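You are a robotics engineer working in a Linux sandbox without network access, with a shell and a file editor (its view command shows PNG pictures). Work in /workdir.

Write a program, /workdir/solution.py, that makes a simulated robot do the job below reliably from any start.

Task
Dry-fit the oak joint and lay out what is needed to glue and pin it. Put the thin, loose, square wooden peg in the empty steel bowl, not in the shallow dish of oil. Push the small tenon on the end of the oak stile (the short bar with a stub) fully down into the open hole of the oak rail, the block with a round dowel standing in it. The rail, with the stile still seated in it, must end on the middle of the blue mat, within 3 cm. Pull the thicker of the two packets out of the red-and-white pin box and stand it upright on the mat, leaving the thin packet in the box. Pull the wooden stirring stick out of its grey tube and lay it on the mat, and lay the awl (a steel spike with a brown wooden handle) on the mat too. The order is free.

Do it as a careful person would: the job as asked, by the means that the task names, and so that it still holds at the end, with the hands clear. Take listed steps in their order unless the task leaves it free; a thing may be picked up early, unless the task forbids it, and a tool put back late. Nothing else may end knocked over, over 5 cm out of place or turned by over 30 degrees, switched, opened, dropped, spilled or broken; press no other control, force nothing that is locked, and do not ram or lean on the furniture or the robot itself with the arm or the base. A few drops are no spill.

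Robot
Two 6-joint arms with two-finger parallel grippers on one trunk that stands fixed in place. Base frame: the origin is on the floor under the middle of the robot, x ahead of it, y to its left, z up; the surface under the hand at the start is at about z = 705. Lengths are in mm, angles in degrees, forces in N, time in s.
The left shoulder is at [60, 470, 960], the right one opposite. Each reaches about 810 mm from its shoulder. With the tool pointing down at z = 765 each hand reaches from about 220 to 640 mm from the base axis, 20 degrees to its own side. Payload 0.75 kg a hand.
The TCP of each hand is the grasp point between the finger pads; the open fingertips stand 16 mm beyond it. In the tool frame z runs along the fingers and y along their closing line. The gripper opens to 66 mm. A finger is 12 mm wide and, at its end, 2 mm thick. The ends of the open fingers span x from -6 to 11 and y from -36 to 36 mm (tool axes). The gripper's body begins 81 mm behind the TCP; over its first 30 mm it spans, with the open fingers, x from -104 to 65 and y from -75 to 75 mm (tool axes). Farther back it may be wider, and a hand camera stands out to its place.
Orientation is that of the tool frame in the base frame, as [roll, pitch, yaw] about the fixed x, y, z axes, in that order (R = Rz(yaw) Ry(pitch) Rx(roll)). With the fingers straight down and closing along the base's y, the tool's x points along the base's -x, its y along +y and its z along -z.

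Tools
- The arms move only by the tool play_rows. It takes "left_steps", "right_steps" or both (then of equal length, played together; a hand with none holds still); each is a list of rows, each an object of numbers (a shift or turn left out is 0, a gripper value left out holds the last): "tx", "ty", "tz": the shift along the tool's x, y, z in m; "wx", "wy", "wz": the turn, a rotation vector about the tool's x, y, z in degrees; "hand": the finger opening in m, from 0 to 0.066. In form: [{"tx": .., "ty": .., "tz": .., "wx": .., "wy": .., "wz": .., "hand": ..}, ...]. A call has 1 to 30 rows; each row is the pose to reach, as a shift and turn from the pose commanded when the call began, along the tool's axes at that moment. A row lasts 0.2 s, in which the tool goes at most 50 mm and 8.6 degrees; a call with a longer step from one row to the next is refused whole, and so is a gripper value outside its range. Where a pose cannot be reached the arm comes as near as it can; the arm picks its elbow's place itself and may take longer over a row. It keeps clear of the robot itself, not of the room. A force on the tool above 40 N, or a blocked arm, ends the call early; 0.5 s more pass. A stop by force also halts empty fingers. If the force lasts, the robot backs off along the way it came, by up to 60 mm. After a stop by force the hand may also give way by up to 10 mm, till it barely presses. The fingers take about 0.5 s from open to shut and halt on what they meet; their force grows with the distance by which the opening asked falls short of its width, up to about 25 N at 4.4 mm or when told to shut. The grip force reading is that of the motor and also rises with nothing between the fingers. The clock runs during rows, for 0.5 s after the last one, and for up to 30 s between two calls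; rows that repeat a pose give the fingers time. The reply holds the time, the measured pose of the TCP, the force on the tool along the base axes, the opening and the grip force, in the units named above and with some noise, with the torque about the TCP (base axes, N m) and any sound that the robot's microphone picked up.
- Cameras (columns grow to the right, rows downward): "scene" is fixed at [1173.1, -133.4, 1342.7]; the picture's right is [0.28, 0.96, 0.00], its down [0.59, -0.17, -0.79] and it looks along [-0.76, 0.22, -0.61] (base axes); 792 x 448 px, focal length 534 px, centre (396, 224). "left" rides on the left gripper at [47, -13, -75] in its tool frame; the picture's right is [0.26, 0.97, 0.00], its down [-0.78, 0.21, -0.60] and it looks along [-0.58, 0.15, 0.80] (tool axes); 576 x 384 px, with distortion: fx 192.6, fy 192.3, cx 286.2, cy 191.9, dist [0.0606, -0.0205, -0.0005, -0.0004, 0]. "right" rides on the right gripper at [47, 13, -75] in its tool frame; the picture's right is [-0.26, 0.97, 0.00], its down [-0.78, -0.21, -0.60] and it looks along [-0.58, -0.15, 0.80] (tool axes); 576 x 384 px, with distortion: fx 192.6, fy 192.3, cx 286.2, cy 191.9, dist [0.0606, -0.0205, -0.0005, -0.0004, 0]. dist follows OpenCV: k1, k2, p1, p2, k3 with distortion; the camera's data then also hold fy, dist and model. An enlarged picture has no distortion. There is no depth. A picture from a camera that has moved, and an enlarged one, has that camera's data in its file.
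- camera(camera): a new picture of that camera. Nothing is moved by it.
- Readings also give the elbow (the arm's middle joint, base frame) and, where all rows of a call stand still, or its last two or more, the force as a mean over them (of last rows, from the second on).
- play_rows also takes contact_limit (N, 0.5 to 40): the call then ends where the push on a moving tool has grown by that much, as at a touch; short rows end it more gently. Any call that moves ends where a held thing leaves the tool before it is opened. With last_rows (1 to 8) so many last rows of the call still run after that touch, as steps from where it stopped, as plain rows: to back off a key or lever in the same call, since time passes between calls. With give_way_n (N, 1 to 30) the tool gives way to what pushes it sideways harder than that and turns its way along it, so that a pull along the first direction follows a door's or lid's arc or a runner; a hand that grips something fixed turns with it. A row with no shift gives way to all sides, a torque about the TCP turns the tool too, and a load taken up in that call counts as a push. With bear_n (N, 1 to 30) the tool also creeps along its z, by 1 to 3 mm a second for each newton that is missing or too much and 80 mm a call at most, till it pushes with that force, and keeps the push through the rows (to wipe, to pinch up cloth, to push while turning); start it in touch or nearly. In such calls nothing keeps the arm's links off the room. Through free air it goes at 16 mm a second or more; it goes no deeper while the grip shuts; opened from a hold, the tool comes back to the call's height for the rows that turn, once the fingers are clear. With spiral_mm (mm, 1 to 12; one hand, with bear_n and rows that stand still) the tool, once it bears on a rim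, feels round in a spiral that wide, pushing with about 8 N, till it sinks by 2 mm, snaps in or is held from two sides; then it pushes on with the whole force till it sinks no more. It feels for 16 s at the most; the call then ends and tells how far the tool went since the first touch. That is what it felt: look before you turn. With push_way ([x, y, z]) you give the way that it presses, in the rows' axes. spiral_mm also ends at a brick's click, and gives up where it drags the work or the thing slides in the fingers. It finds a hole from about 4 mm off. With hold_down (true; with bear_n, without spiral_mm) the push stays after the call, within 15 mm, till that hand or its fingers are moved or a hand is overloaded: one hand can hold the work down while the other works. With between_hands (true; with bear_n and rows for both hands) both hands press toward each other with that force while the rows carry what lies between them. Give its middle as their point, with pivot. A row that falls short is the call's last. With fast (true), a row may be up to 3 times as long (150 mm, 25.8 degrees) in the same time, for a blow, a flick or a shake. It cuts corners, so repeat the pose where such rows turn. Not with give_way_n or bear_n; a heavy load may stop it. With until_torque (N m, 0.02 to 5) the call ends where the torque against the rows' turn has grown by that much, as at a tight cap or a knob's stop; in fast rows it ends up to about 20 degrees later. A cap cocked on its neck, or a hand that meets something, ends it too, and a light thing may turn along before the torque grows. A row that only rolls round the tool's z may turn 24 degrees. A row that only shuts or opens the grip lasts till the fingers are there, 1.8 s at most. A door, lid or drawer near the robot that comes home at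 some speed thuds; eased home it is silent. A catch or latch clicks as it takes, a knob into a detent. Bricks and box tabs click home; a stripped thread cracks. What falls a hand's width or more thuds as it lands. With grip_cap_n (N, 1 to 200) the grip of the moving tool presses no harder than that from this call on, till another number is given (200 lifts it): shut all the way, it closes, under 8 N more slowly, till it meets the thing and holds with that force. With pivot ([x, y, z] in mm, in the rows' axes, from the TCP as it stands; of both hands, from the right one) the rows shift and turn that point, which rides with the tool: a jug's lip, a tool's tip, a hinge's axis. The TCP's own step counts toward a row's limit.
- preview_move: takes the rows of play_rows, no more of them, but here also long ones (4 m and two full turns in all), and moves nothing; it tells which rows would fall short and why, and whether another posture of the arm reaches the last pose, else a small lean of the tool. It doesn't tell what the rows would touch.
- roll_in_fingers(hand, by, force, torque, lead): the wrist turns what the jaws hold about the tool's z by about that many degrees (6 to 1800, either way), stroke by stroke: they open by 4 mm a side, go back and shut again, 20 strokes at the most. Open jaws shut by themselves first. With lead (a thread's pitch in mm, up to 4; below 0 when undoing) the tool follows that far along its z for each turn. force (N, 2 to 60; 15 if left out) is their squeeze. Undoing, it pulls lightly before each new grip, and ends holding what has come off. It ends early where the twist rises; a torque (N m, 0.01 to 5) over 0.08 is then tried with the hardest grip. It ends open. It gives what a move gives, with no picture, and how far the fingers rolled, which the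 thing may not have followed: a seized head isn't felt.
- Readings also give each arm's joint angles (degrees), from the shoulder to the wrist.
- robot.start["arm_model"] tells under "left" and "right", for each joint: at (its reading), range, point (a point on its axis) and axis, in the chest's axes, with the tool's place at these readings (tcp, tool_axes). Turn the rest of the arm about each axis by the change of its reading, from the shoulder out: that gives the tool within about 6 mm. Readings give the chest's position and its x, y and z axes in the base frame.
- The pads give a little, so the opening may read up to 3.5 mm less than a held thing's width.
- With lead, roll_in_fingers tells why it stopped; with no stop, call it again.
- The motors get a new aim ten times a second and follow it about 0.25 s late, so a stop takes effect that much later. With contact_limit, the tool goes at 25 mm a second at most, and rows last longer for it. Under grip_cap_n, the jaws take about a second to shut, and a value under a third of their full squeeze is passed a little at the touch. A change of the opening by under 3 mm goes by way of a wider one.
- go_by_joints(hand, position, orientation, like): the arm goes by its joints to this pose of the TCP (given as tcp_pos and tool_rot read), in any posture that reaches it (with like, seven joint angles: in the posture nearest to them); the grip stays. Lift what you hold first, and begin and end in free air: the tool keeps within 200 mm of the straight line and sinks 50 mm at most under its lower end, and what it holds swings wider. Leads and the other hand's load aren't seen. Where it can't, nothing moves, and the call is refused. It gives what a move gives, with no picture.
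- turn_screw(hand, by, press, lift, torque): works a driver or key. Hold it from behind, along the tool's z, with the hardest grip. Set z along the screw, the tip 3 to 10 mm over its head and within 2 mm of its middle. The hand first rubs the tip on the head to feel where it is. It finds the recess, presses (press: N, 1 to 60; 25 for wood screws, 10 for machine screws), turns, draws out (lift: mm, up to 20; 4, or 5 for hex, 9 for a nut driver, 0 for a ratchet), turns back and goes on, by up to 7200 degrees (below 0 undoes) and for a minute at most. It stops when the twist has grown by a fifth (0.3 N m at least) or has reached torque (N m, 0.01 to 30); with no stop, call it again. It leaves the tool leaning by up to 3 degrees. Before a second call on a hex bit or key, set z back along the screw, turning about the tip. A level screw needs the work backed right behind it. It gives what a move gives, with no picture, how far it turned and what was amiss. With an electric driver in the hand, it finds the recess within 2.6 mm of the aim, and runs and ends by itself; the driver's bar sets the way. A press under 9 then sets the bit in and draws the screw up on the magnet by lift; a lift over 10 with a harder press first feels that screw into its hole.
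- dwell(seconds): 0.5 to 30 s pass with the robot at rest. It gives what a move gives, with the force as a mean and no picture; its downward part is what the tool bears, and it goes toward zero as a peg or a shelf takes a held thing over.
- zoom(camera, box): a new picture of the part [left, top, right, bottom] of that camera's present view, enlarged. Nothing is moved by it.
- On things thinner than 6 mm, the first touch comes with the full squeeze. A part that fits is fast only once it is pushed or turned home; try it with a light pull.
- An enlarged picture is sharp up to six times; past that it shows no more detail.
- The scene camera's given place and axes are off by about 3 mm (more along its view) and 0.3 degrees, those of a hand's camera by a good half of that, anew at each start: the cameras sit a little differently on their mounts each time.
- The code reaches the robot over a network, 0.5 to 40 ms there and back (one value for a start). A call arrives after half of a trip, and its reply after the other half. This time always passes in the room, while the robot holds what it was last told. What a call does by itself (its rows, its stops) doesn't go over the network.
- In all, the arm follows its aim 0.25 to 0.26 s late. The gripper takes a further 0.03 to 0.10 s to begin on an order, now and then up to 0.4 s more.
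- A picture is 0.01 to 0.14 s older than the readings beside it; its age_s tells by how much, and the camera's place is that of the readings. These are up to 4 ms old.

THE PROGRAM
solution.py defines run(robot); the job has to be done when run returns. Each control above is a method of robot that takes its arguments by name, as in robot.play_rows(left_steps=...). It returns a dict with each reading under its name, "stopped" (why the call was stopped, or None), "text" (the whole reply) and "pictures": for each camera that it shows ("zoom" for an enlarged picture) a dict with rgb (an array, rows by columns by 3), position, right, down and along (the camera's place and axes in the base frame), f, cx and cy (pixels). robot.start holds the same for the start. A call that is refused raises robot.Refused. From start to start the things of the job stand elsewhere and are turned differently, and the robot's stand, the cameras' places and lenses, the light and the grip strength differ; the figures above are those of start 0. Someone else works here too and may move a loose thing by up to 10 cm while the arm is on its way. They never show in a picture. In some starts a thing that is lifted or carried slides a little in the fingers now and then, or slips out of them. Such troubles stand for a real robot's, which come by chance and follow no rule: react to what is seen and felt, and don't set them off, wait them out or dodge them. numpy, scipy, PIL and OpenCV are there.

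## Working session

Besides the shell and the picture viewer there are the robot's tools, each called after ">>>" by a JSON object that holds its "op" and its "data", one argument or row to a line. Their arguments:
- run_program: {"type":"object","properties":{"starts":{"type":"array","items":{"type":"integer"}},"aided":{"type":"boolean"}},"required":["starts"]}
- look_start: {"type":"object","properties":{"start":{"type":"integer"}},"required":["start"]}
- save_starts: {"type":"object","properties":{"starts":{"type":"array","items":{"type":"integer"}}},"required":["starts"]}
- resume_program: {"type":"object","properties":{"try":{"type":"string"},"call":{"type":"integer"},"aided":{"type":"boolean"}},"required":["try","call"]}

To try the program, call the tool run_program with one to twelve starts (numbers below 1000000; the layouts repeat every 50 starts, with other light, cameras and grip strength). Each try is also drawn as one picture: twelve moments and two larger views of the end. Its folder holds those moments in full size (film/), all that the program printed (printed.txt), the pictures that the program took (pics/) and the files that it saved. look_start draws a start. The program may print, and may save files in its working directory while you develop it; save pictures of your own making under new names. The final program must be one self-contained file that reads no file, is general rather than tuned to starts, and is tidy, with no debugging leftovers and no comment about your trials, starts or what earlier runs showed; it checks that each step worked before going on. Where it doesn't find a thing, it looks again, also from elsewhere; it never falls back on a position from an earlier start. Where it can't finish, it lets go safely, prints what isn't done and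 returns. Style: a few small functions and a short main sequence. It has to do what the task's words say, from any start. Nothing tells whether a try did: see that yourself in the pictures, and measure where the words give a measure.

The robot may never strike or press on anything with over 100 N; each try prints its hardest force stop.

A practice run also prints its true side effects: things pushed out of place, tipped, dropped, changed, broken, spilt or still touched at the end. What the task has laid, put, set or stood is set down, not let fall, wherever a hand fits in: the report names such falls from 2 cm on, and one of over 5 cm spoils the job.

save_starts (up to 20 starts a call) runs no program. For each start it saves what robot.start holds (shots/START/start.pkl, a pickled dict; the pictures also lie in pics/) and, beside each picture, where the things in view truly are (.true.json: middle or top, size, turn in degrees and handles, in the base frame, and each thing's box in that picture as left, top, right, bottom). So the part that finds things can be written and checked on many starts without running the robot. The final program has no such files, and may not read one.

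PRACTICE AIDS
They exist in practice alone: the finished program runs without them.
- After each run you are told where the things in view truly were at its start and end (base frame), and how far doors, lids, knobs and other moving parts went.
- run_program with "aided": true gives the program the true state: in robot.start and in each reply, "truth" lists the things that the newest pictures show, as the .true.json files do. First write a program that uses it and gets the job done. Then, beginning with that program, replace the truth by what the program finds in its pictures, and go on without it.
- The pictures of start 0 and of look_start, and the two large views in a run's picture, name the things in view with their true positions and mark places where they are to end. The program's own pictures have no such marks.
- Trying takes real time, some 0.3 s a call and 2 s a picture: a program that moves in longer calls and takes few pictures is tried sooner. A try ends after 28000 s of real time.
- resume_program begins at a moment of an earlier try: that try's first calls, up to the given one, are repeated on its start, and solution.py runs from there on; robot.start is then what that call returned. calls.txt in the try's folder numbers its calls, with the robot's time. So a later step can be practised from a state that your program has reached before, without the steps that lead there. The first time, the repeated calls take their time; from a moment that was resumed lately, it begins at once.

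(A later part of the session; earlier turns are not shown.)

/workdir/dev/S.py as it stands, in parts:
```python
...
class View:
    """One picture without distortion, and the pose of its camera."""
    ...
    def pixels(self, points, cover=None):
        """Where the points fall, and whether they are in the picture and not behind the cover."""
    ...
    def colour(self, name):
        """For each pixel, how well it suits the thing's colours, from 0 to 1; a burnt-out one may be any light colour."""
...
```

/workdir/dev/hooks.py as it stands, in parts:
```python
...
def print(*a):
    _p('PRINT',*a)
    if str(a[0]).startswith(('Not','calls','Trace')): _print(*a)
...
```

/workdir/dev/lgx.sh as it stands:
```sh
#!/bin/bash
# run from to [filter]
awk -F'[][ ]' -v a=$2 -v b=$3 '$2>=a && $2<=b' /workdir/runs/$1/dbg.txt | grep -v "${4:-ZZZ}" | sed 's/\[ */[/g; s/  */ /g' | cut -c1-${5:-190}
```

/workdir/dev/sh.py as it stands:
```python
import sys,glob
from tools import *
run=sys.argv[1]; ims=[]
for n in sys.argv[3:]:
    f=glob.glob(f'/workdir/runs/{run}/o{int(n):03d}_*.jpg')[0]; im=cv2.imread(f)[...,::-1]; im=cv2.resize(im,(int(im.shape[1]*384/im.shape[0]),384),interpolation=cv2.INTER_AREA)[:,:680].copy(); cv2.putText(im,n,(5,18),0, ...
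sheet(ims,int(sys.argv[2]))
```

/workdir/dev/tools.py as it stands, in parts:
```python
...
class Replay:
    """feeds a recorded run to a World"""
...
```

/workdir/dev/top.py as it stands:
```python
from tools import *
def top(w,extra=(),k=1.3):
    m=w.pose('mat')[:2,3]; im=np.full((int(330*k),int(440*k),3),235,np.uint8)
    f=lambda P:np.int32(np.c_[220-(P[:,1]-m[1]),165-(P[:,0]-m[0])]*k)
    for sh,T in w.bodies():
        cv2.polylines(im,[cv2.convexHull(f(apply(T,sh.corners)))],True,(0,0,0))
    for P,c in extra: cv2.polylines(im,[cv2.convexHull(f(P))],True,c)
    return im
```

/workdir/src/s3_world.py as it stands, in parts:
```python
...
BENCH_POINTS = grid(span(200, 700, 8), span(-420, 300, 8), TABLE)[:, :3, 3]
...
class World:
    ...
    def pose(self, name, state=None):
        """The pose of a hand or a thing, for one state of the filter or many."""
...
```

View /workdir/runs/024_start60/film.png

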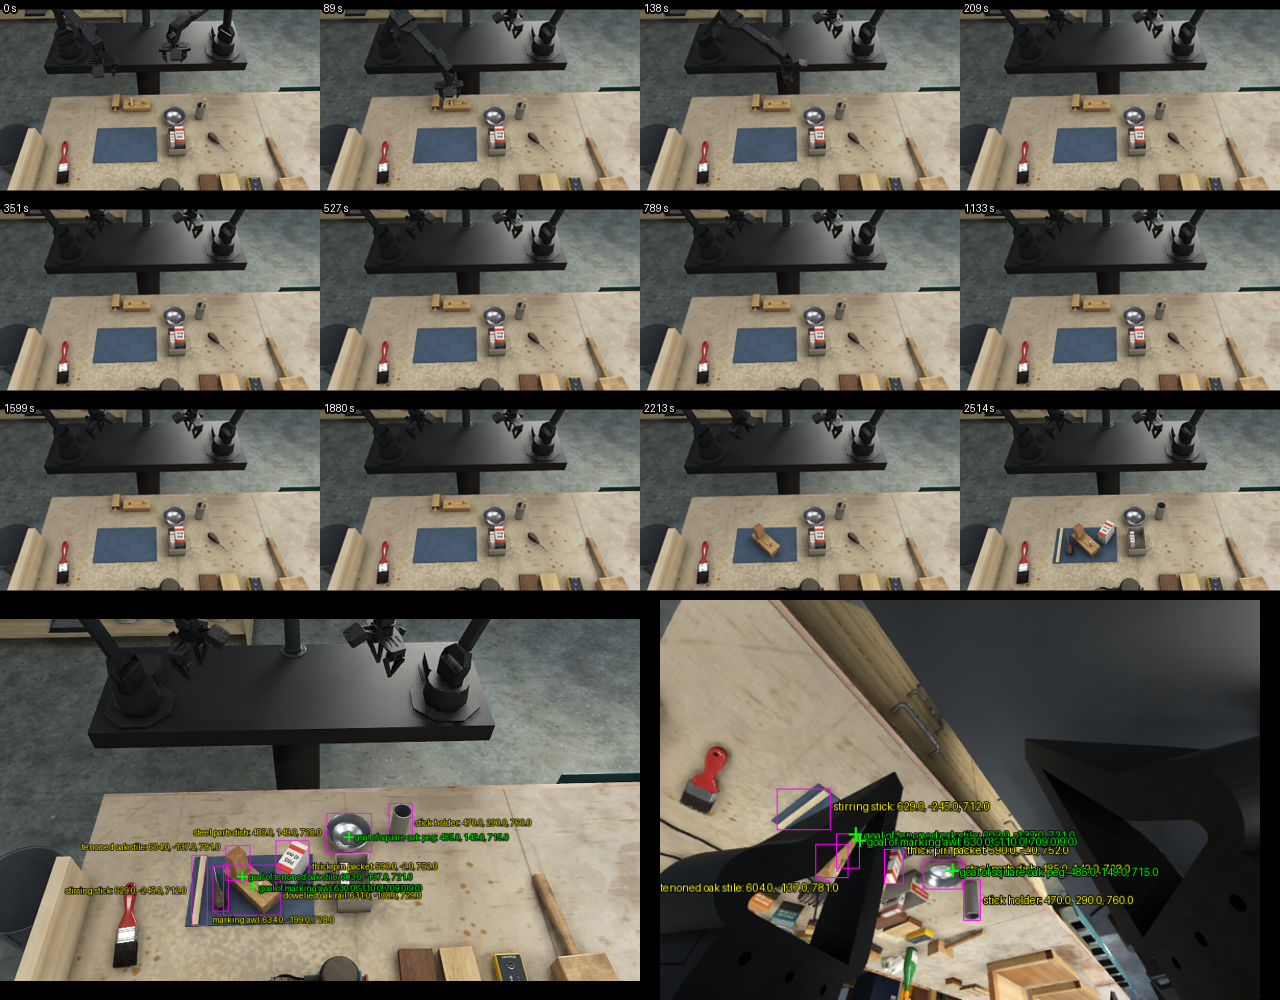

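```bash
cd /workdir/dev; cat tools.py; export OMP_NUM_THREADS=1; python3 sh.py 024_start60 3 12 17 22 42 53 7 && echo ok
```

```text
import json,pickle,cv2,numpy as np,glob,time
src=''.join(open(f).read() for f in sorted(glob.glob('/workdir/src/s[0-9]_*.py')))
open('/workdir/dev/S.py','w').write(src)
from S import *
np.set_printoptions(precision=1,suppress=True,linewidth=170)
exec(open('/workdir/dev/common.py').read())
def sheet(ims,cols,name='z.png'):
    h=max(i.shape[0] for i in ims);w=max(i.shape[1] for i in ims)
    S=np.zeros((h*((len(ims)+cols-1)//cols),w*cols,3),np.uint8)
    for k,i in enumerate(ims): S[k//cols*h:k//cols*h+i.shape[0],k%cols*w:k%cols*w+i.shape[1]]=i
    cv2.imwrite('/workdir/pics/'+name,S[...,::-1])
def start_truth(s):
    return truth_poses([t for c in('scene','left','right') for t in json.load(open(f'/workdir/shots/{s}/pics/000_{c}.true.json'))['things']])
class Fake:
    def __init__(s,n): s.start=pickle.load(open(f'/workdir/shots/{n}/start.pkl','rb'))
    def camera(s,camera): return {'pictures':{camera:s.start['pictures'][camera]}}
def plot(pts,title='',size=(440,300)):
    """pts: (x,y,colour)"""
    im=np.full((size[1],size[0],3),255,np.uint8); P=np.array([p[:2] for p in pts]); lo,hi=P.min(0),P.max(0); lo,hi=lo-.05*(hi-lo),hi+.05*(hi-lo)
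    f=lambda x,y:(int(35+(x-lo[0])/(hi[0]-lo[0])*(size[0]-40)),int(size[1]-18-(y-lo[1])/(hi[1]-lo[1])*(size[1]-25)))
    for a in(0,1):
        st=10**np.floor(np.log10((hi-lo)[a]/3)); st*=1 if (hi-lo)[a]/st<8 else 2 if (hi-lo)[a]/st<16 else 5
        for v in np.arange(np.ceil(lo[a]/st),hi[a]/st)*st:
            p,q=(f(v,lo[1]),f(v,hi[1])) if a==0 else (f(lo[0],v),f(hi[0],v)); cv2.line(im,p,q,(215,215,215)); cv2.putText(im,f'{v:.4g}',(p[0]-10,p[1]+13) if a==0 else (1,p[1]+4),0,.36,(0,0,0))
    for x,y,c in pts: cv2.circle(im,f(x,y),2,c,-1)
    cv2.putText(im,title,(45,14),0,.5,(0,120,0)); return im
def load_pic(run,n):
    f=glob.glob(f'/workdir/runs/{run}/pics/{n:03d}_*.png')[0]; d=json.load(open(f[:-4]+'.json')); d['rgb']=cv2.imread(f)[...,::-1].copy(); return d
class Replay:
    """feeds a recorded run to a World"""
    def __init__(s,run):
        d=f'/workdir/runs/{run}/'; s.log=pickle.load(open(d+'log.pkl','rb')); s.start=pickle.load(open(d+'start.pkl','rb')); s.truth=truth_poses(s.start.get('truth',[])); s.fresh={}
    def camera(s,**k): return s.now
    zoom=camera
    def looks(s,w):
        for n,k,kw,r in s.log:
            s.n=n
            if 'left_tcp_pos' in r:
                w.read(r)
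            if r.get('pictures') and k in('camera','zoom'):
                s.now={'pictures':{c:dict(p,rgb=cv2.imdecode(p['rgb'],1)) for c,p in r['pictures'].items()}}; s.fresh=truth_poses(r.get('truth',[])); s.truth.update(s.fresh)
                yield kw['camera']
def rgb_of(v): return (np.clip(cv2.cvtColor(v.lab/np.float32([1,1.5,1.5]),cv2.COLOR_Lab2RGB),0,1)*255).astype(np.uint8)
def crop(v,T,name,size=300,r=85,bodies=()):
    c,d=v.project(T[:3,3]); k=size/2/(r*v.focal[0]/d); M=np.array([[k,0,size/2-k*c[0]],[0,k,size/2-k*c[1]]]); im=cv2.warpAffine(rgb_of(v),M,(size,size),flags=cv2.INTER_CUBIC)
    if name:
        sh=SHAPES[name]; P=apply(T,sh.edge[sh.outline(apply(inv(T),v.pose[None,:3,3]))[0]]); P=P[v.first_hit([(sh,T),*bodies],P-v.pose[:3,3])>.995]
        for u in v.project(P)[0]: cv2.circle(im,tuple(np.round(M@np.r_[u,1]).astype(int)),0,(0,255,0),-1)
    return im
G1=[f'007_start{s}' for s in (1,2,3,6,7,9,13,18,19,32)]

def snap(run,pat):
    w=World.__new__(World); f=sorted(glob.glob(f'/workdir/runs/{run}/w{pat}*.pkl'))[-1]; w.__dict__.update(pickle.load(open(f,'rb'))); return w
def lean(T): return f'lean {np.degrees(np.arccos(-T[2,2])):.0f}>{np.degrees(np.arctan2(T[1,2],T[0,2])):.0f}'
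class Tape:
    """plays back recorded replies in order"""
    Refused=KeyError
    def __init__(s,run):
        R=Replay(run); s.log,s.start,s.truth,s.n=R.log,R.start,dict(R.truth),0
    def __getattr__(s,k):
        def f(**kw):
            pic=k in('camera','zoom')
            if not pic and s.log[s.n][1] in('camera','zoom'): return s.last
            while pic and s.log[s.n][1] not in('camera','zoom'): s.n+=1
            r=dict(s.log[s.n][3]); s.n+=1
            if r.get('pictures'): r['pictures']={c:dict(p,rgb=cv2.imdecode(p['rgb'],1)) for c,p in r['pictures'].items()}
            if not pic: s.last=r
            s.truth.update(truth_poses(r.get('truth') or []))
            return r
        return f
def surveyed(run):
    import S
    T=Tape(run); W=Worker(T); V=[]; old=W.world.look
    def look(*a): v=old(*a); V.extend(v); return v
    W.world.look=look; W.survey(2); return T,W.world,V
ok
```

View /workdir/pics/z.png

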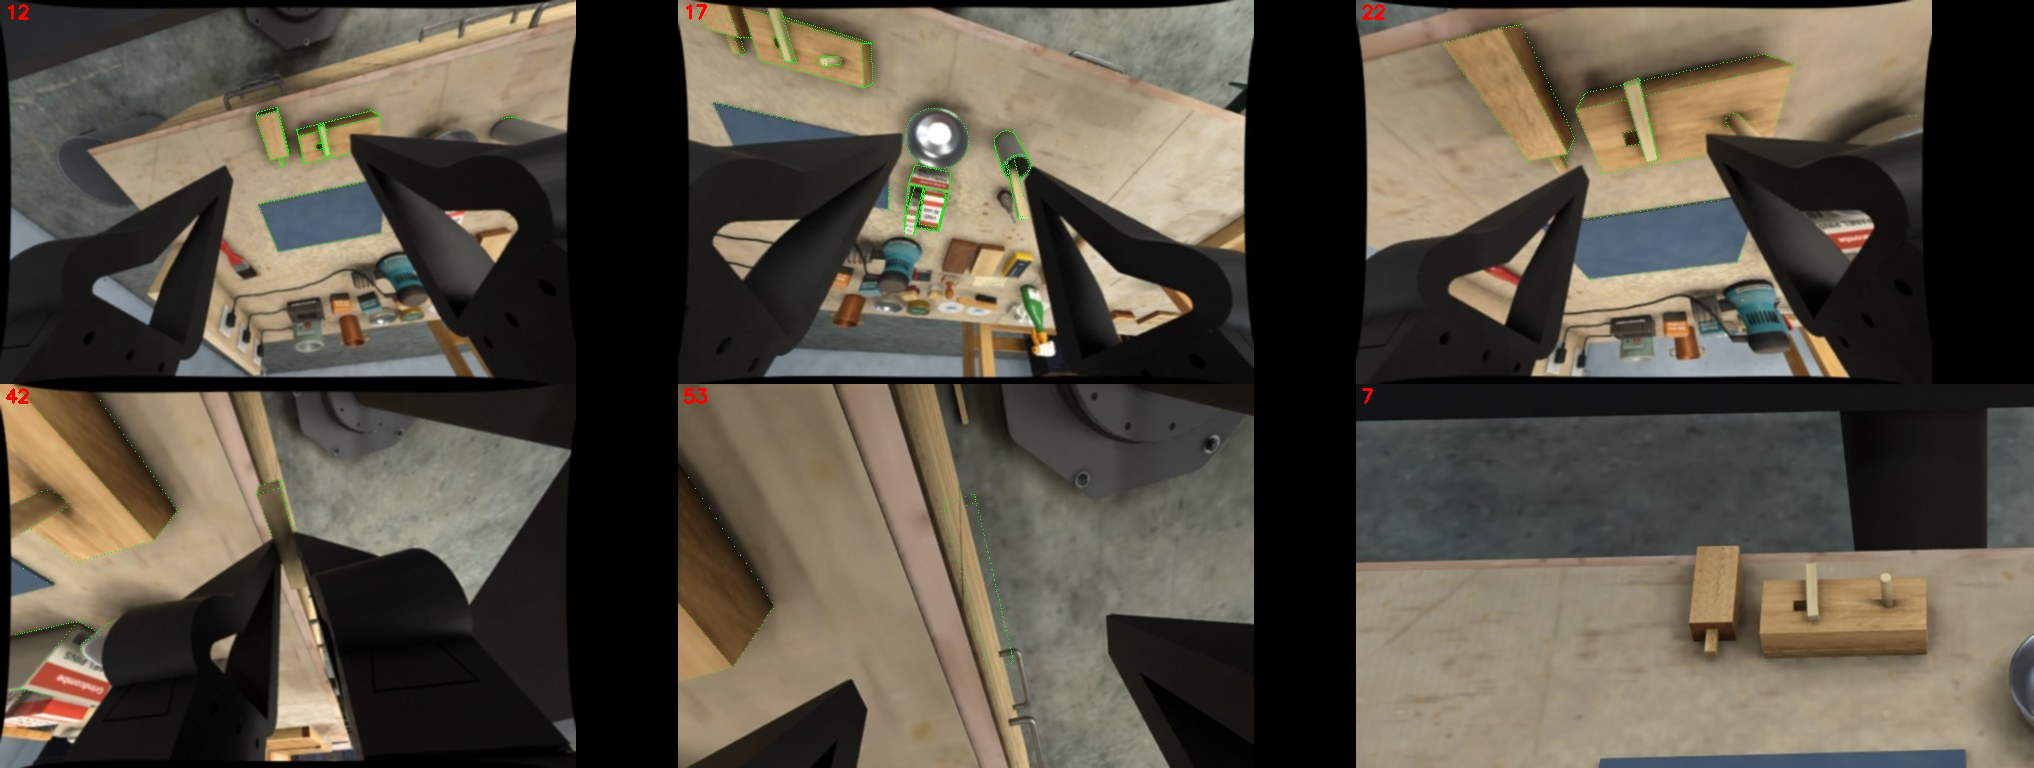

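```bash
cd /workdir/dev; export OMP_NUM_THREADS=1 OPENBLAS_NUM_THREADS=1; cat > t_bare.py <<'E'
from tools import *
import sys
ims=[]
for run in sorted(glob.glob('/workdir/runs/02[1-4]_*'))+sorted(glob.glob('/workdir/runs/01[4-9]_*')):
    run=run.split('/')[-1]
    try: R=Replay(run)
    except Exception as e: continue
    if 'mat' not in R.truth: continue
    edge=R.truth['mat'][0,3]-330; ben={}
    for c,p in R.start['pictures'].items(): View(c,p,ben)
    out={}
    for n,k,kw,r in R.log[:20]:
        if k in('camera','zoom'):
            p=list(r['pictures'].values())[0]; v=View(kw['camera'],dict(p,rgb=cv2.imdecode(p['rgb'],1)),ben)
            px,seen=v.pixels(BENCH_POINTS); b=seen&(v.colour('bench')[px]>.55)
            key='scene' if kw['camera']=='scene' else 'hand'
            out[key]=out.get(key,False)|b
            if key=='hand': out['back']=out.get('back',False)|(b&(BENCH_POINTS[:,0]<v.pose[0,3]))
    off=BENCH_POINTS[:,0]<edge-8
    print(run,round(edge),{k:(int((b&off).sum()),round((b&~off).sum()/(~off).sum(),2)) for k,b in out.items()})
E
python3 t_bare.py
```

```text
021_start73 250 {'scene': (1, np.float64(0.55)), 'hand': (0, np.float64(0.55)), 'back': (0, np.float64(0.02))}
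021_start74 300 {'scene': (5, np.float64(0.54)), 'hand': (85, np.float64(0.58)), 'back': (0, np.float64(0.0))}
021_start75 250 {'scene': (0, np.float64(0.55)), 'hand': (12, np.float64(0.6)), 'back': (12, np.float64(0.03))}
021_start76 250 {'scene': (0, np.float64(0.57)), 'hand': (8, np.float64(0.57)), 'back': (8, np.float64(0.04))}
021_start77 250 {'scene': (6, np.float64(0.62)), 'hand': (0, np.float64(0.59)), 'back': (0, np.float64(0.03))}
021_start78 250 {'scene': (0, np.float64(0.54)), 'hand': (0, np.float64(0.54)), 'back': (0, np.float64(0.03))}
021_start79 250 {'scene': (5, np.float64(0.58)), 'hand': (0, np.float64(0.56)), 'back': (0, np.float64(0.02))}
021_start80 200 {'scene': (0, np.float64(0.61)), 'hand': (0, np.float64(0.63)), 'back': (0, np.float64(0.06))}
022_start78 250 {'scene': (0, np.float64(0.61)), 'hand': (0, np.float64(0.64)), 'back': (0, np.float64(0.05))}
023_start50 250 {'scene': (1, np.float64(0.59)), 'hand': (0, np.float64(0.49)), 'back': (0, np.float64(0.03))}
023_start52 300 {'scene': (3, np.float64(0.61)), 'hand': (39, np.float64(0.67)), 'back': (0, np.float64(0.0))}
023_start55 250 {'scene': (0, np.float64(0.56)), 'hand': (32, np.float64(0.65)), 'back': (32, np.float64(0.04))}
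023_start58 200 {'scene': (0, np.float64(0.61)), 'hand': (0, np.float64(0.62)), 'back': (0, np.float64(0.06))}
024_start108 200 {'scene': (0, np.float64(0.6)), 'hand': (0, np.float64(0.62)), 'back': (0, np.float64(0.06))}
024_start60 300 {'scene': (0, np.float64(0.56)), 'hand': (9, np.float64(0.57)), 'back': (0, np.float64(0.02))}
024_start63 250 {'scene': (11, np.float64(0.59)), 'hand': (0, np.float64(0.54)), 'back': (0, np.float64(0.03))}
024_start65 200 {'scene': (0, np.float64(0.61)), 'hand': (0, np.float64(0.56)), 'back': (0, np.float64(0.05))}
024_start68 300 {'scene': (0, np.float64(0.57)), 'hand': (9, np.float64(0.64)), 'back': (0, np.float64(0.01))}
024_start71 300 {'scene': (7, np.float64(0.55)), 'hand': (5, np.float64(0.56)), 'back': (0, np.float64(0.01))}
024_start81 250 {'scene': (0, np.float64(0.61)), 'hand': (7, np.float64(0.63)), 'back': (7, np.float64(0.03))}
024_start83 300 {'scene': (0, np.float64(0.58)), 'hand': (78, np.float64(0.58)), 'back': (0, np.float64(0.02))}
014_start0 250 {'scene': (2, np.float64(0.58)), 'hand': (0, np.float64(0.54)), 'back': (0, np.float64(0.04))}
014_start10 300 {'scene': (0, np.float64(0.57)), 'hand': (0, np.float64(0.58)), 'back': (0, np.float64(0.03))}
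014_start13 250 {'scene': (1, np.float64(0.55)), 'hand': (0, np.float64(0.55)), 'back': (0, np.float64(0.06))}
014_start15 200 {'scene': (0, np.float64(0.61)), 'hand': (0, np.float64(0.54)), 'back': (0, np.float64(0.08))}
014_start18 300 {'scene': (0, np.float64(0.6)), 'hand': (0, np.float64(0.62)), 'back': (0, np.float64(0.01))}
014_start2 300 {'scene': (2, np.float64(0.61)), 'hand': (6, np.float64(0.66)), 'back': (0, np.float64(0.0))}
015_start18 300 {'scene': (0, np.float64(0.6)), 'hand': (0, np.float64(0.63)), 'back': (0, np.float64(0.01))}
015_start21 300 {'scene': (0, np.float64(0.55)), 'hand': (0, np.float64(0.6)), 'back': (0, np.float64(0.01))}
015_start30 200 {'scene': (0, np.float64(0.61)), 'hand': (0, np.float64(0.6)), 'back': (0, np.float64(0.07))}
015_start39 200 {'scene': (0, np.float64(0.63)), 'hand': (0, np.float64(0.56)), 'back': (0, np.float64(0.08))}
015_start5 250 {'scene': (0, np.float64(0.6)), 'hand': (7, np.float64(0.61)), 'back': (7, np.float64(0.08))}
015_start8 200 {'scene': (0, np.float64(0.61)), 'hand': (0, np.float64(0.57)), 'back': (0, np.float64(0.07))}
016_start51 250 {'scene': (0, np.float64(0.57)), 'hand': (0, np.float64(0.57)), 'back': (0, np.float64(0.07))}
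016_start54 300 {'scene': (0, np.float64(0.59)), 'hand': (17, np.float64(0.66)), 'back': (17, np.float64(0.03))}
016_start56 250 {'scene': (3, np.float64(0.56)), 'hand': (3, np.float64(0.55)), 'back': (3, np.float64(0.07))}
016_start59 250 {'scene': (10, np.float64(0.59)), 'hand': (3, np.float64(0.66)), 'back': (0, np.float64(0.03))}
016_start66 300 {'scene': (0, np.float64(0.57)), 'hand': (0, np.float64(0.61)), 'back': (0, np.float64(0.0))}
016_start67 200 {'scene': (0, np.float64(0.62)), 'hand': (0, np.float64(0.68)), 'back': (0, np.float64(0.1))}
016_start82 250 {'scene': (0, np.float64(0.61)), 'hand': (0, np.float64(0.55)), 'back': (0, np.float64(0.03))}
016_start85 300 {'scene': (0, np.float64(0.6)), 'hand': (14, np.float64(0.62)), 'back': (14, np.float64(0.02))}
018_start106 250 {'scene': (4, np.float64(0.59)), 'hand': (7, np.float64(0.57)), 'back': (7, np.float64(0.07))}
018_start109 250 {'scene': (4, np.float64(0.62)), 'hand': (0, np.float64(0.61)), 'back': (0, np.float64(0.04))}
018_start66 300 {'scene': (0, np.float64(0.57)), 'hand': (0, np.float64(0.6)), 'back': (0, np.float64(0.0))}
018_start67 200 {'scene': (0, np.float64(0.62)), 'hand': (0, np.float64(0.67)), 'back': (0, np.float64(0.1))}
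019_start53 250 {'scene': (0, np.float64(0.6)), 'hand': (0, np.float64(0.54)), 'back': (0, np.float64(0.06))}
019_start57 250 {'scene': (0, np.float64(0.57)), 'hand': (0, np.float64(0.58)), 'back': (0, np.float64(0.06))}
019_start61 250 {'scene': (0, np.float64(0.5)), 'hand': (8, np.float64(0.57)), 'back': (8, np.float64(0.07))}
019_start62 250 {'scene': (0, np.float64(0.33)), 'hand': (0, np.float64(0.62)), 'back': (0, np.float64(0.06))}
019_start64 250 {'scene': (0, np.float64(0.57)), 'hand': (0, np.float64(0.56)), 'back': (0, np.float64(0.04))}
019_start69 250 {'scene': (0, np.float64(0.57)), 'hand': (0, np.float64(0.52)), 'back': (0, np.float64(0.04))}
019_start70 250 {'scene': (0, np.float64(0.59)), 'hand': (0, np.float64(0.57)), 'back': (0, np.float64(0.07))}
019_start72 300 {'scene': (0, np.float64(0.52)), 'hand': (0, np.float64(0.64)), 'back': (0, np.float64(0.01))}
```

```bash
cd /workdir/dev; cat ed.py; cat t_plan.py; cat t_pack.py; grep -E "PLACE.*False" ../runs/02[1-4]*/dbg.txt ../runs/019*/dbg.txt | sed 's/.*runs.//; s/.dbg.txt//' | cut -c1-90 | awk '{print $1,$4,$7,$8,$9,$10,$11}' | sort -k2,2 | column -c 200 | head -50
```

```text
def sub(p,a,b,cnt=1):
    p='/workdir/src/'+[f for f in __import__('os').listdir('/workdir/src') if f.startswith(p)][0]
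    s=open(p).read(); assert a in s,(p,a); open(p,'w').write(s.replace(a,b) if cnt==0 else s.replace(a,b,cnt))
def cut(p,a,b,new):
    p='/workdir/src/'+[f for f in __import__('os').listdir('/workdir/src') if f.startswith(p)][0]
    s=open(p).read(); i=s.index(a); j=s.index(b,i) if b else len(s); open(p,'w').write(s[:i]+new+s[j:])
from tools import *
import sys
def lean(T): return f'lean {np.degrees(np.arccos(-T[2,2])):.0f}>{np.degrees(np.arctan2(T[1,2],T[0,2])):.0f}'
def setup(s):
    w=World(Fake(s)); T=start_truth(s)
    if 'box' not in T: T['box']=shift(10,260,35.5)@T['mat']@turn('z',90)
    for n in T: w.put(n,T[n])
    P=BENCH_POINTS; w.bare=(P[:,0]>T['mat'][0,3]-322)&(w.height(P)==TABLE)
    for side in SIDES: w.joints[side]=backward(side,Arm(w,side).home)
    return w
if __name__=='__main__':
  for s in map(int,sys.argv[1:]):
    w=setup(s); t=time.time(); out=f'{s}: rail x {w.pose("rail")[0,3] if "rail" in w.things else 0}'
    for n in ORDER:
        if n not in w.things or DESTINATION.get(n,'mat') not in w.things: out+=f' {n} unseen'; continue
        out+=f'\n   {n}'
        for k in range(3):
            try:
                side,hold,width,gr=choose_grip(w,n); H=w.pose(n)@hold
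                w.joints[side]=w.readings_for(side,H); w.put(n,w.pose(n),IN_FINGERS,side)
                pose,final,g2=choose_place(w,side,n,width)
                out+=f' | {"GRACE " if gr or g2>1 else ""}{side[0]} {lean(H)} {hold[:3,3].round()} -> {pose[:2,3].round()} y{heading(pose):.0f} {lean(pose@hold)}'
                w.put(n,pose@(inv(turn("x",np.degrees(np.arctan2(pose[2,1],pose[2,2])))) if n=='awl' else np.eye(4))); w.joints[side]=backward(side,Arm(w,side).home)
                if final: break
            except Setback as e: out+=f' **{e}**'; break
    print(out,f'{time.time()-t:.0f}s',flush=True)
from top import *
from t_plan import setup
import sys,S
var=sys.argv[1]; order=list(ORDER)
if 'C' in var: order[-2:]=['awl','stick']
if 'B' in var:
    g0=S.goals
    def goals(world,name):
        if name not in('stick',): return g0(world,name)
        top = shift(*world.pose("mat")[:2, 3], TABLE + 4) @ turn("z", heading(world.pose("mat")))
        poses = chain(top, grid(span(-140, 140, 10), span(-80, 80, 10)), turn("z", span(0, 345, 15)))
        poses, costs = spaced(world, name, poses[mat_margin(world, name, poses) > -3], 35)
        P=apply(inv(top),poses[:,:3,3])
        costs += squeeze_cost(mat_margin(world, name, poses) + 8, 14) + 8-abs(P[:,0])/18+squeeze_cost(160-abs(P[:,0])-8,18)
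        drops = np.array([0, 4, 8]); rests = chain(shift(z=drops), resting(name))
        return chain(poses, rests), (costs[:, None] + np.repeat(drops / 4, len(resting(name)))).ravel()
    S.goals=goals
rng=np.random.default_rng(1); ims=[]
for s in map(int,sys.argv[2:]):
    w=setup(s); t=time.time(); out=f'{s}:'
    for n in order:
        if n not in w.things or DESTINATION.get(n,'mat') not in w.things: out+=f' {n} unseen'; continue
        for k in range(4):
            try:
                side,hold,width,gr=choose_grip(w,n,0,k>1); H=w.pose(n)@hold
                w.joints[side]=w.readings_for(side,H); w.put(n,w.pose(n),IN_FINGERS,side)
                pose,final,g2=choose_place(w,side,n,width,0,k>1)
                if final and n in('stick','awl'):
                    o=clouds(w,n); room=min(hand_shape(opening(width)).distance(apply(inv(pose@hold),c)) for c in o)
                    out+=f' | {n} {k} {"GRACE " if gr or g2>1 else ""}w{width} {lean(pose@hold)} room {room:.0f} margin {mat_margin(w,n,pose):.0f} pc {posture_cost(w,side,(pose@hold)[None],width)[0]:.1f}'
                pose=come_to_rest(w,n,pose)
                if n!='stile' or not final: pose=shift(*rng.normal(size=2)*2)@pose@turn('z',rng.normal()*1.5)
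                w.put(n,pose); w.joints[side]=backward(side,Arm(w,side).home)
                if final: break
            except Setback as e: out+=f' **{e}**'; break
        else: out+=f' **{n} loops**'
    print(out,f'{time.time()-t:.0f}s',flush=True); im=top(w,k=.7); cv2.putText(im,str(s),(3,14),0,.5,(255,0,0)); ims.append(im)
sheet(ims,5,f'pack{var}.png')bash: column: command not found
```

```bash
cd /workdir/dev; ./lgx.sh 024_start81 92 150 'nudge\|best' 230 | head -70
```

```text
[92 203s] slide right miss [0.1 -0.4 -1.3] [0.1 -0.4 0.2] at [296. -230.9 753.3] lead [0.2 0.1 -0.8 -0.8 0.1 1.1] F [-6.9, -7.3, 7.9] 
[94 203s] look 93 scene f3676 2.1s stile:0.77/1.00[-4. -0.4 -0.2]
[94 203s] look 94 right f316 2.1s mat:0.79/0.26[-4.2 0.6 -0.2] stile:0.67/1.00[-4. -0.4 -0.2]
[96 207s] settle right miss [-0. 0.9 0.3] [0.2 -0. 0.1] at [295.8 -229.5 754.9] lead [0.1 -0. 0.3 0.2 -0.2 -0.1] F [0.6, 3.7, 4.1] 
[97 209s] slide right miss [0.8 0.2 -1.6] [0.1 -0.2 -0. ] at [307.4 -230.2 727.2] lead [0. -0.1 -0.6 -0. -0.1 0.2] F [-6.4, -6.7, 7.5] 
[97 209s] settle right miss [0.8 0.2 -1.6] [0.1 -0.2 -0. ] at [307.4 -230.2 727.2] lead [0. -0.1 -0.6 -0. -0.1 0.2] F [-6.4, -6.7, 7.5] 
[98 210s] fingers 0 -> 39.2
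[99 212s] slide right miss [1. 0.5 1.6] [0.3 0.4 -0.4] at [308.8 -229.4 778.9] lead [0.1 -2. 0.1 0.9 0.3 -1.2] F [8.2, 7.9, -11.5] 
[101 212s] look 100 scene f3693 2.2s stile:0.75/0.63[-3.9 -0.1 0.2]
[101 212s] look 101 right f210 2.2s mat:0.84/0.22[-4.2 0.6 -0.2] stile:0.65/0.83[-3.9 -0.1 0.2]
[101 212s] PLACE stile True 1 [537.9 -168.8 781.7] -155 hand [531.5 -170.8 791.8] lean 68 toward 15 x 15 0.0s
[104 226s] travel right miss [-0.3 -1.1 -3.2] [0.1 0.5 -0.2] at [531.2 -171.9 843.7] lead [0. -0.1 -1. -0.1 0.5 -0.1] F [-6.6, -6.1, 6.7] 0.8s
[106 226s] ALIGN right [0. -0. 0. -0. -0. -0.] 0.62->0.62 1.4s
[106 226s] look 105 scene f3693 3.8s mat:0.93/0.17[-4.2 0.5 -0.2] rail:0.82/0.27[-4.5 0.7 0.1] stile:0.36/1.00[-7.8 -1.4 12. ]
[106 226s] look 106 right f200 3.8s stile:0.35/0.81[-7.8 -0.4 13. ] box:0.65/0.45[-5.2 1.2 0.6] thin :0.75/0.51[-4.9 1.3 0. ] packe:0.67/0.28[-5.1 1.3 -0. ] awl:0.43/0.55[-5.6 0.6 -0.9]
[106 226s] track stile 0.38/1.81 [538.2 -170.4 833. ] [-7.8 -0.4 13. ] inhand [-10.1 0.2 6.7 0.2 157.7 -0.1] 0.3s
[109 226s] ALIGN right [-0. 0. 0. -0. -0. -0.] 0.61->0.61 1.5s
[109 226s] look 107 right f193 4.8s stile:0.35/0.81[-8. -1.2 12.5] box:0.65/0.43[-5.4 1.3 0.6] thin :0.70/0.51[-4.7 1.4 -0. ] packe:0.62/0.29[-5.2 1.4 -0. ] awl:0.44/0.38[-5.5 0.6 -0.9]
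[109 226s] look 108 scene f2500 4.8s mat:0.98/0.55[-4.2 0.6 -0.2] rail:0.80/0.94[-4.4 0.7 0.2] stile:0.42/0.85[-8. -1.2 12.5]
[109 226s] look 109 right f282 4.8s stile:0.35/0.68[-8. -1.2 12.5] box:0.72/0.32[-5.4 1.3 0.6] thin :0.82/0.29[-4.7 1.4 -0. ]
[110 238s] slide right miss [-1.1 -0.1 -2.9] [0.4 0.3 0.1] at [530.5 -170.8 835.9] lead [-0.1 -0.4 -0.6 -1.1 0.2 0.7] F [-6.4, -7.3, 6.6] 
[112 238s] look 111 scene f2006 2.3s mat:0.98/0.55[-4.2 0.6 -0.2] rail:0.81/0.94[-4.5 0.7 0.2] stile:0.34/1.00[-8.2 -0.8 12.1] box:0.67/0.48[-5.5 0.7 0.6] thin :0.76/0.46[-4.9 0.9 -0. ]
[112 238s] look 112 right f182 2.3s stile:0.35/0.81[-8.2 -0.8 12.1] box:0.64/0.51[-5.5 0.7 0.6] thin :0.81/0.50[-4.9 0.9 -0. ] packe:0.62/0.29[-5.3 0.7 -0. ] awl:0.50/0.51[-5.3 0.5 -0.9]
[112 238s] track stile 0.48/1.72 [547.2 -166. 813. ] [2.2 2. -0. ] inhand [-24.6 0.6 14. -0.4 149.1 -2.7] 0.3s
[115 243s] look 114 scene f2048 2.2s mat:0.98/0.55[-4.2 0.6 -0.3] rail:0.81/0.90[-4.6 0.7 0.2] stile:0.53/1.00[2.2 2.3 -0.9] box:0.60/0.47[-5.6 0.6 0.6] thin :0.59/0.20[-4.9 0.7 -0. ]
[115 243s] look 115 right f182 2.2s mat:0.76/0.18[-4.2 0.6 -0.3] rail:0.74/0.26[-4.6 0.7 0.2] stile:0.37/0.81[2.2 2.3 -0.9] box:0.74/0.58[-5.6 0.6 0.6] thin :0.74/0.50[-4.9 0.7 -0. ] packe:0.73/0.30[-5.4 0.6 -0. ] awl:0.43/0.56[-5
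[115 243s] track stile 0.46/1.78 [540.2 -167.7 816.1] [2.2 2.3 -0.9] inhand [-24.6 0.5 14.2 -0.3 149.6 -2.3] 0.2s
[127 258s] PECK False
[128 258s] slide right miss [-1.3 -0.3 0. ] [-0.2 0.4 -0.2] at [523.1 -173.3 853.4] lead [0.2 -2.4 -0. 0.1 0.2 -0.4] F [11.7, 7.7, -11.1] 
[130 258s] look 129 scene f1998 2.3s mat:0.98/0.55[-4.2 0.6 -0.3] rail:0.81/0.94[-4.6 0.7 0.2] stile:0.46/1.00[2.1 2.1 -1.1] bowl:0.81/0.15[-5. -0.2 -0.6] box:0.58/0.49[-5.5 0.6 0.7] thin :0.62/0.45[-4.9 0.9 -0. ]
[130 258s] look 130 right f182 2.3s mat:0.62/0.19[-4.2 0.6 -0.3] rail:0.79/0.24[-4.6 0.7 0.2] stile:0.39/0.80[2.1 2.1 -1.1] box:0.72/0.57[-5.5 0.6 0.7] thin :0.66/0.51[-4.9 0.9 -0. ] packe:0.69/0.29[-5.3 0.5 -0. ] awl:0.48/0.74[-5
[130 258s] track stile 0.46/1.80 [536.1 -168.9 827.9] [2.1 2.1 -1.1] inhand [-24.7 0.4 14.7 -0.1 150.4 -1.9] 0.2s
[133 263s] look 132 scene f2074 2.2s mat:0.98/0.55[-4.2 0.6 -0.3] rail:0.80/0.90[-4.6 0.7 0.2] stile:0.59/1.00[2.5 1.9 -0.7] box:0.62/0.46[-5.5 0.5 0.7]
[133 263s] look 133 right f182 2.2s mat:0.69/0.18[-4.2 0.6 -0.3] rail:0.77/0.23[-4.6 0.7 0.2] stile:0.38/0.80[2.5 1.9 -0.7] box:0.74/0.60[-5.5 0.5 0.7] thin :0.77/0.51[-4.9 0.8 -0. ] packe:0.71/0.29[-5.3 0.4 -0. ] awl:0.49/0.51[-4
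[133 263s] track stile 0.49/1.80 [537.5 -168.1 812.3] [2.5 1.9 -0.7] inhand [-24.8 0.3 14.6 0.1 150.3 -1.5] 0.2s
[136 271s] PECK False
[137 272s] slide right miss [-1.6 -0.2 0.2] [-0.1 0.1 -0.1] at [522.6 -173.1 853.8] lead [0. -2.4 -0.2 0.8 -0.3 -0.8] F [10.3, 8.6, -11.2] 
[139 272s] look 138 scene f1998 2.1s mat:0.98/0.55[-4.1 0.6 -0.3] rail:0.80/0.94[-4.5 0.8 0.1] stile:0.50/1.00[2.3 2.1 -1.4] bowl:0.82/0.15[-5. -0.2 -0.6] box:0.56/0.49[-5.5 0.5 0.7] thin :0.62/0.45[-4.8 0.8 -0. ]
[139 272s] look 139 right f182 2.1s mat:0.76/0.17[-4.1 0.6 -0.3] rail:0.73/0.26[-4.5 0.8 0.1] stile:0.35/0.80[2.3 2.1 -1.4] box:0.70/0.56[-5.5 0.5 0.7] thin :0.70/0.51[-4.8 0.8 -0. ] packe:0.64/0.30[-5.3 0.4 0. ] awl:0.52/0.74[-4.
[139 272s] track stile 0.46/1.80 [536.3 -168.9 828.6] [2.3 2.1 -1.4] inhand [-24.8 0.3 14.5 0.1 150.3 -1.3] 0.2s
[142 277s] look 141 scene f2073 2.2s mat:0.96/0.63[-4.1 0.6 -0.3] rail:0.80/0.90[-4.5 0.7 0.1] stile:0.55/1.00[1.9 1.3 -0.8] box:0.61/0.46[-5.5 0.5 0.7]
[142 277s] look 142 right f182 2.2s mat:0.76/0.18[-4.1 0.6 -0.3] rail:0.80/0.23[-4.5 0.7 0.1] stile:0.37/0.80[1.9 1.3 -0.8] box:0.76/0.59[-5.5 0.5 0.7] thin :0.73/0.51[-4.8 0.8 -0. ] packe:0.72/0.29[-5.2 0.3 0. ] awl:0.51/0.55[-4.
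[142 277s] track stile 0.49/1.80 [537.9 -166.7 812.2] [1.9 1.3 -0.8] inhand [-24.6 0.2 14.3 0.3 150.9 -1. ] 0.2s
```

```bash
cd /workdir/dev; export OMP_NUM_THREADS=1; ./lgx.sh 024_start81 143 175 'nudge\|best\|slide\| right f' 200 | head -30; python3 sh.py 024_start81 3 105 111 114 106 112 115 && echo ok
```

```text
[160 295s] PECK False
[163 296s] look 162 scene f1984 2.3s mat:0.97/0.60[-4.2 0.6 -0.3] rail:0.80/0.94[-4.4 0.7 0.1] stile:0.53/1.00[1.5 2.1 -1.8] bowl:0.82/0.15[-5. -0.3 -0.6] box:0.63/0.49[-5.4 0.4 0.7] thin :0.63/0.45[-
[163 296s] track stile 0.58/1.81 [530.8 -168.5 830. ] [-4.2 0.5 -0. ] inhand [-21.6 0. 11.9 0.4 159.4 0.2] 0.3s
[166 302s] look 165 scene f2073 2.2s mat:0.97/0.63[-4.1 0.6 -0.3] rail:0.79/0.90[-4.4 0.7 0.1] stile:0.57/1.00[-3.3 -0.1 0.6] box:0.67/0.46[-5.5 0.4 0.8]
[166 302s] track stile 0.57/1.81 [536.7 -168.1 809.6] [-3.3 -0.1 0.6] inhand [-21.7 0.1 12.1 0.5 159.4 0.2] 0.2s
ok
```

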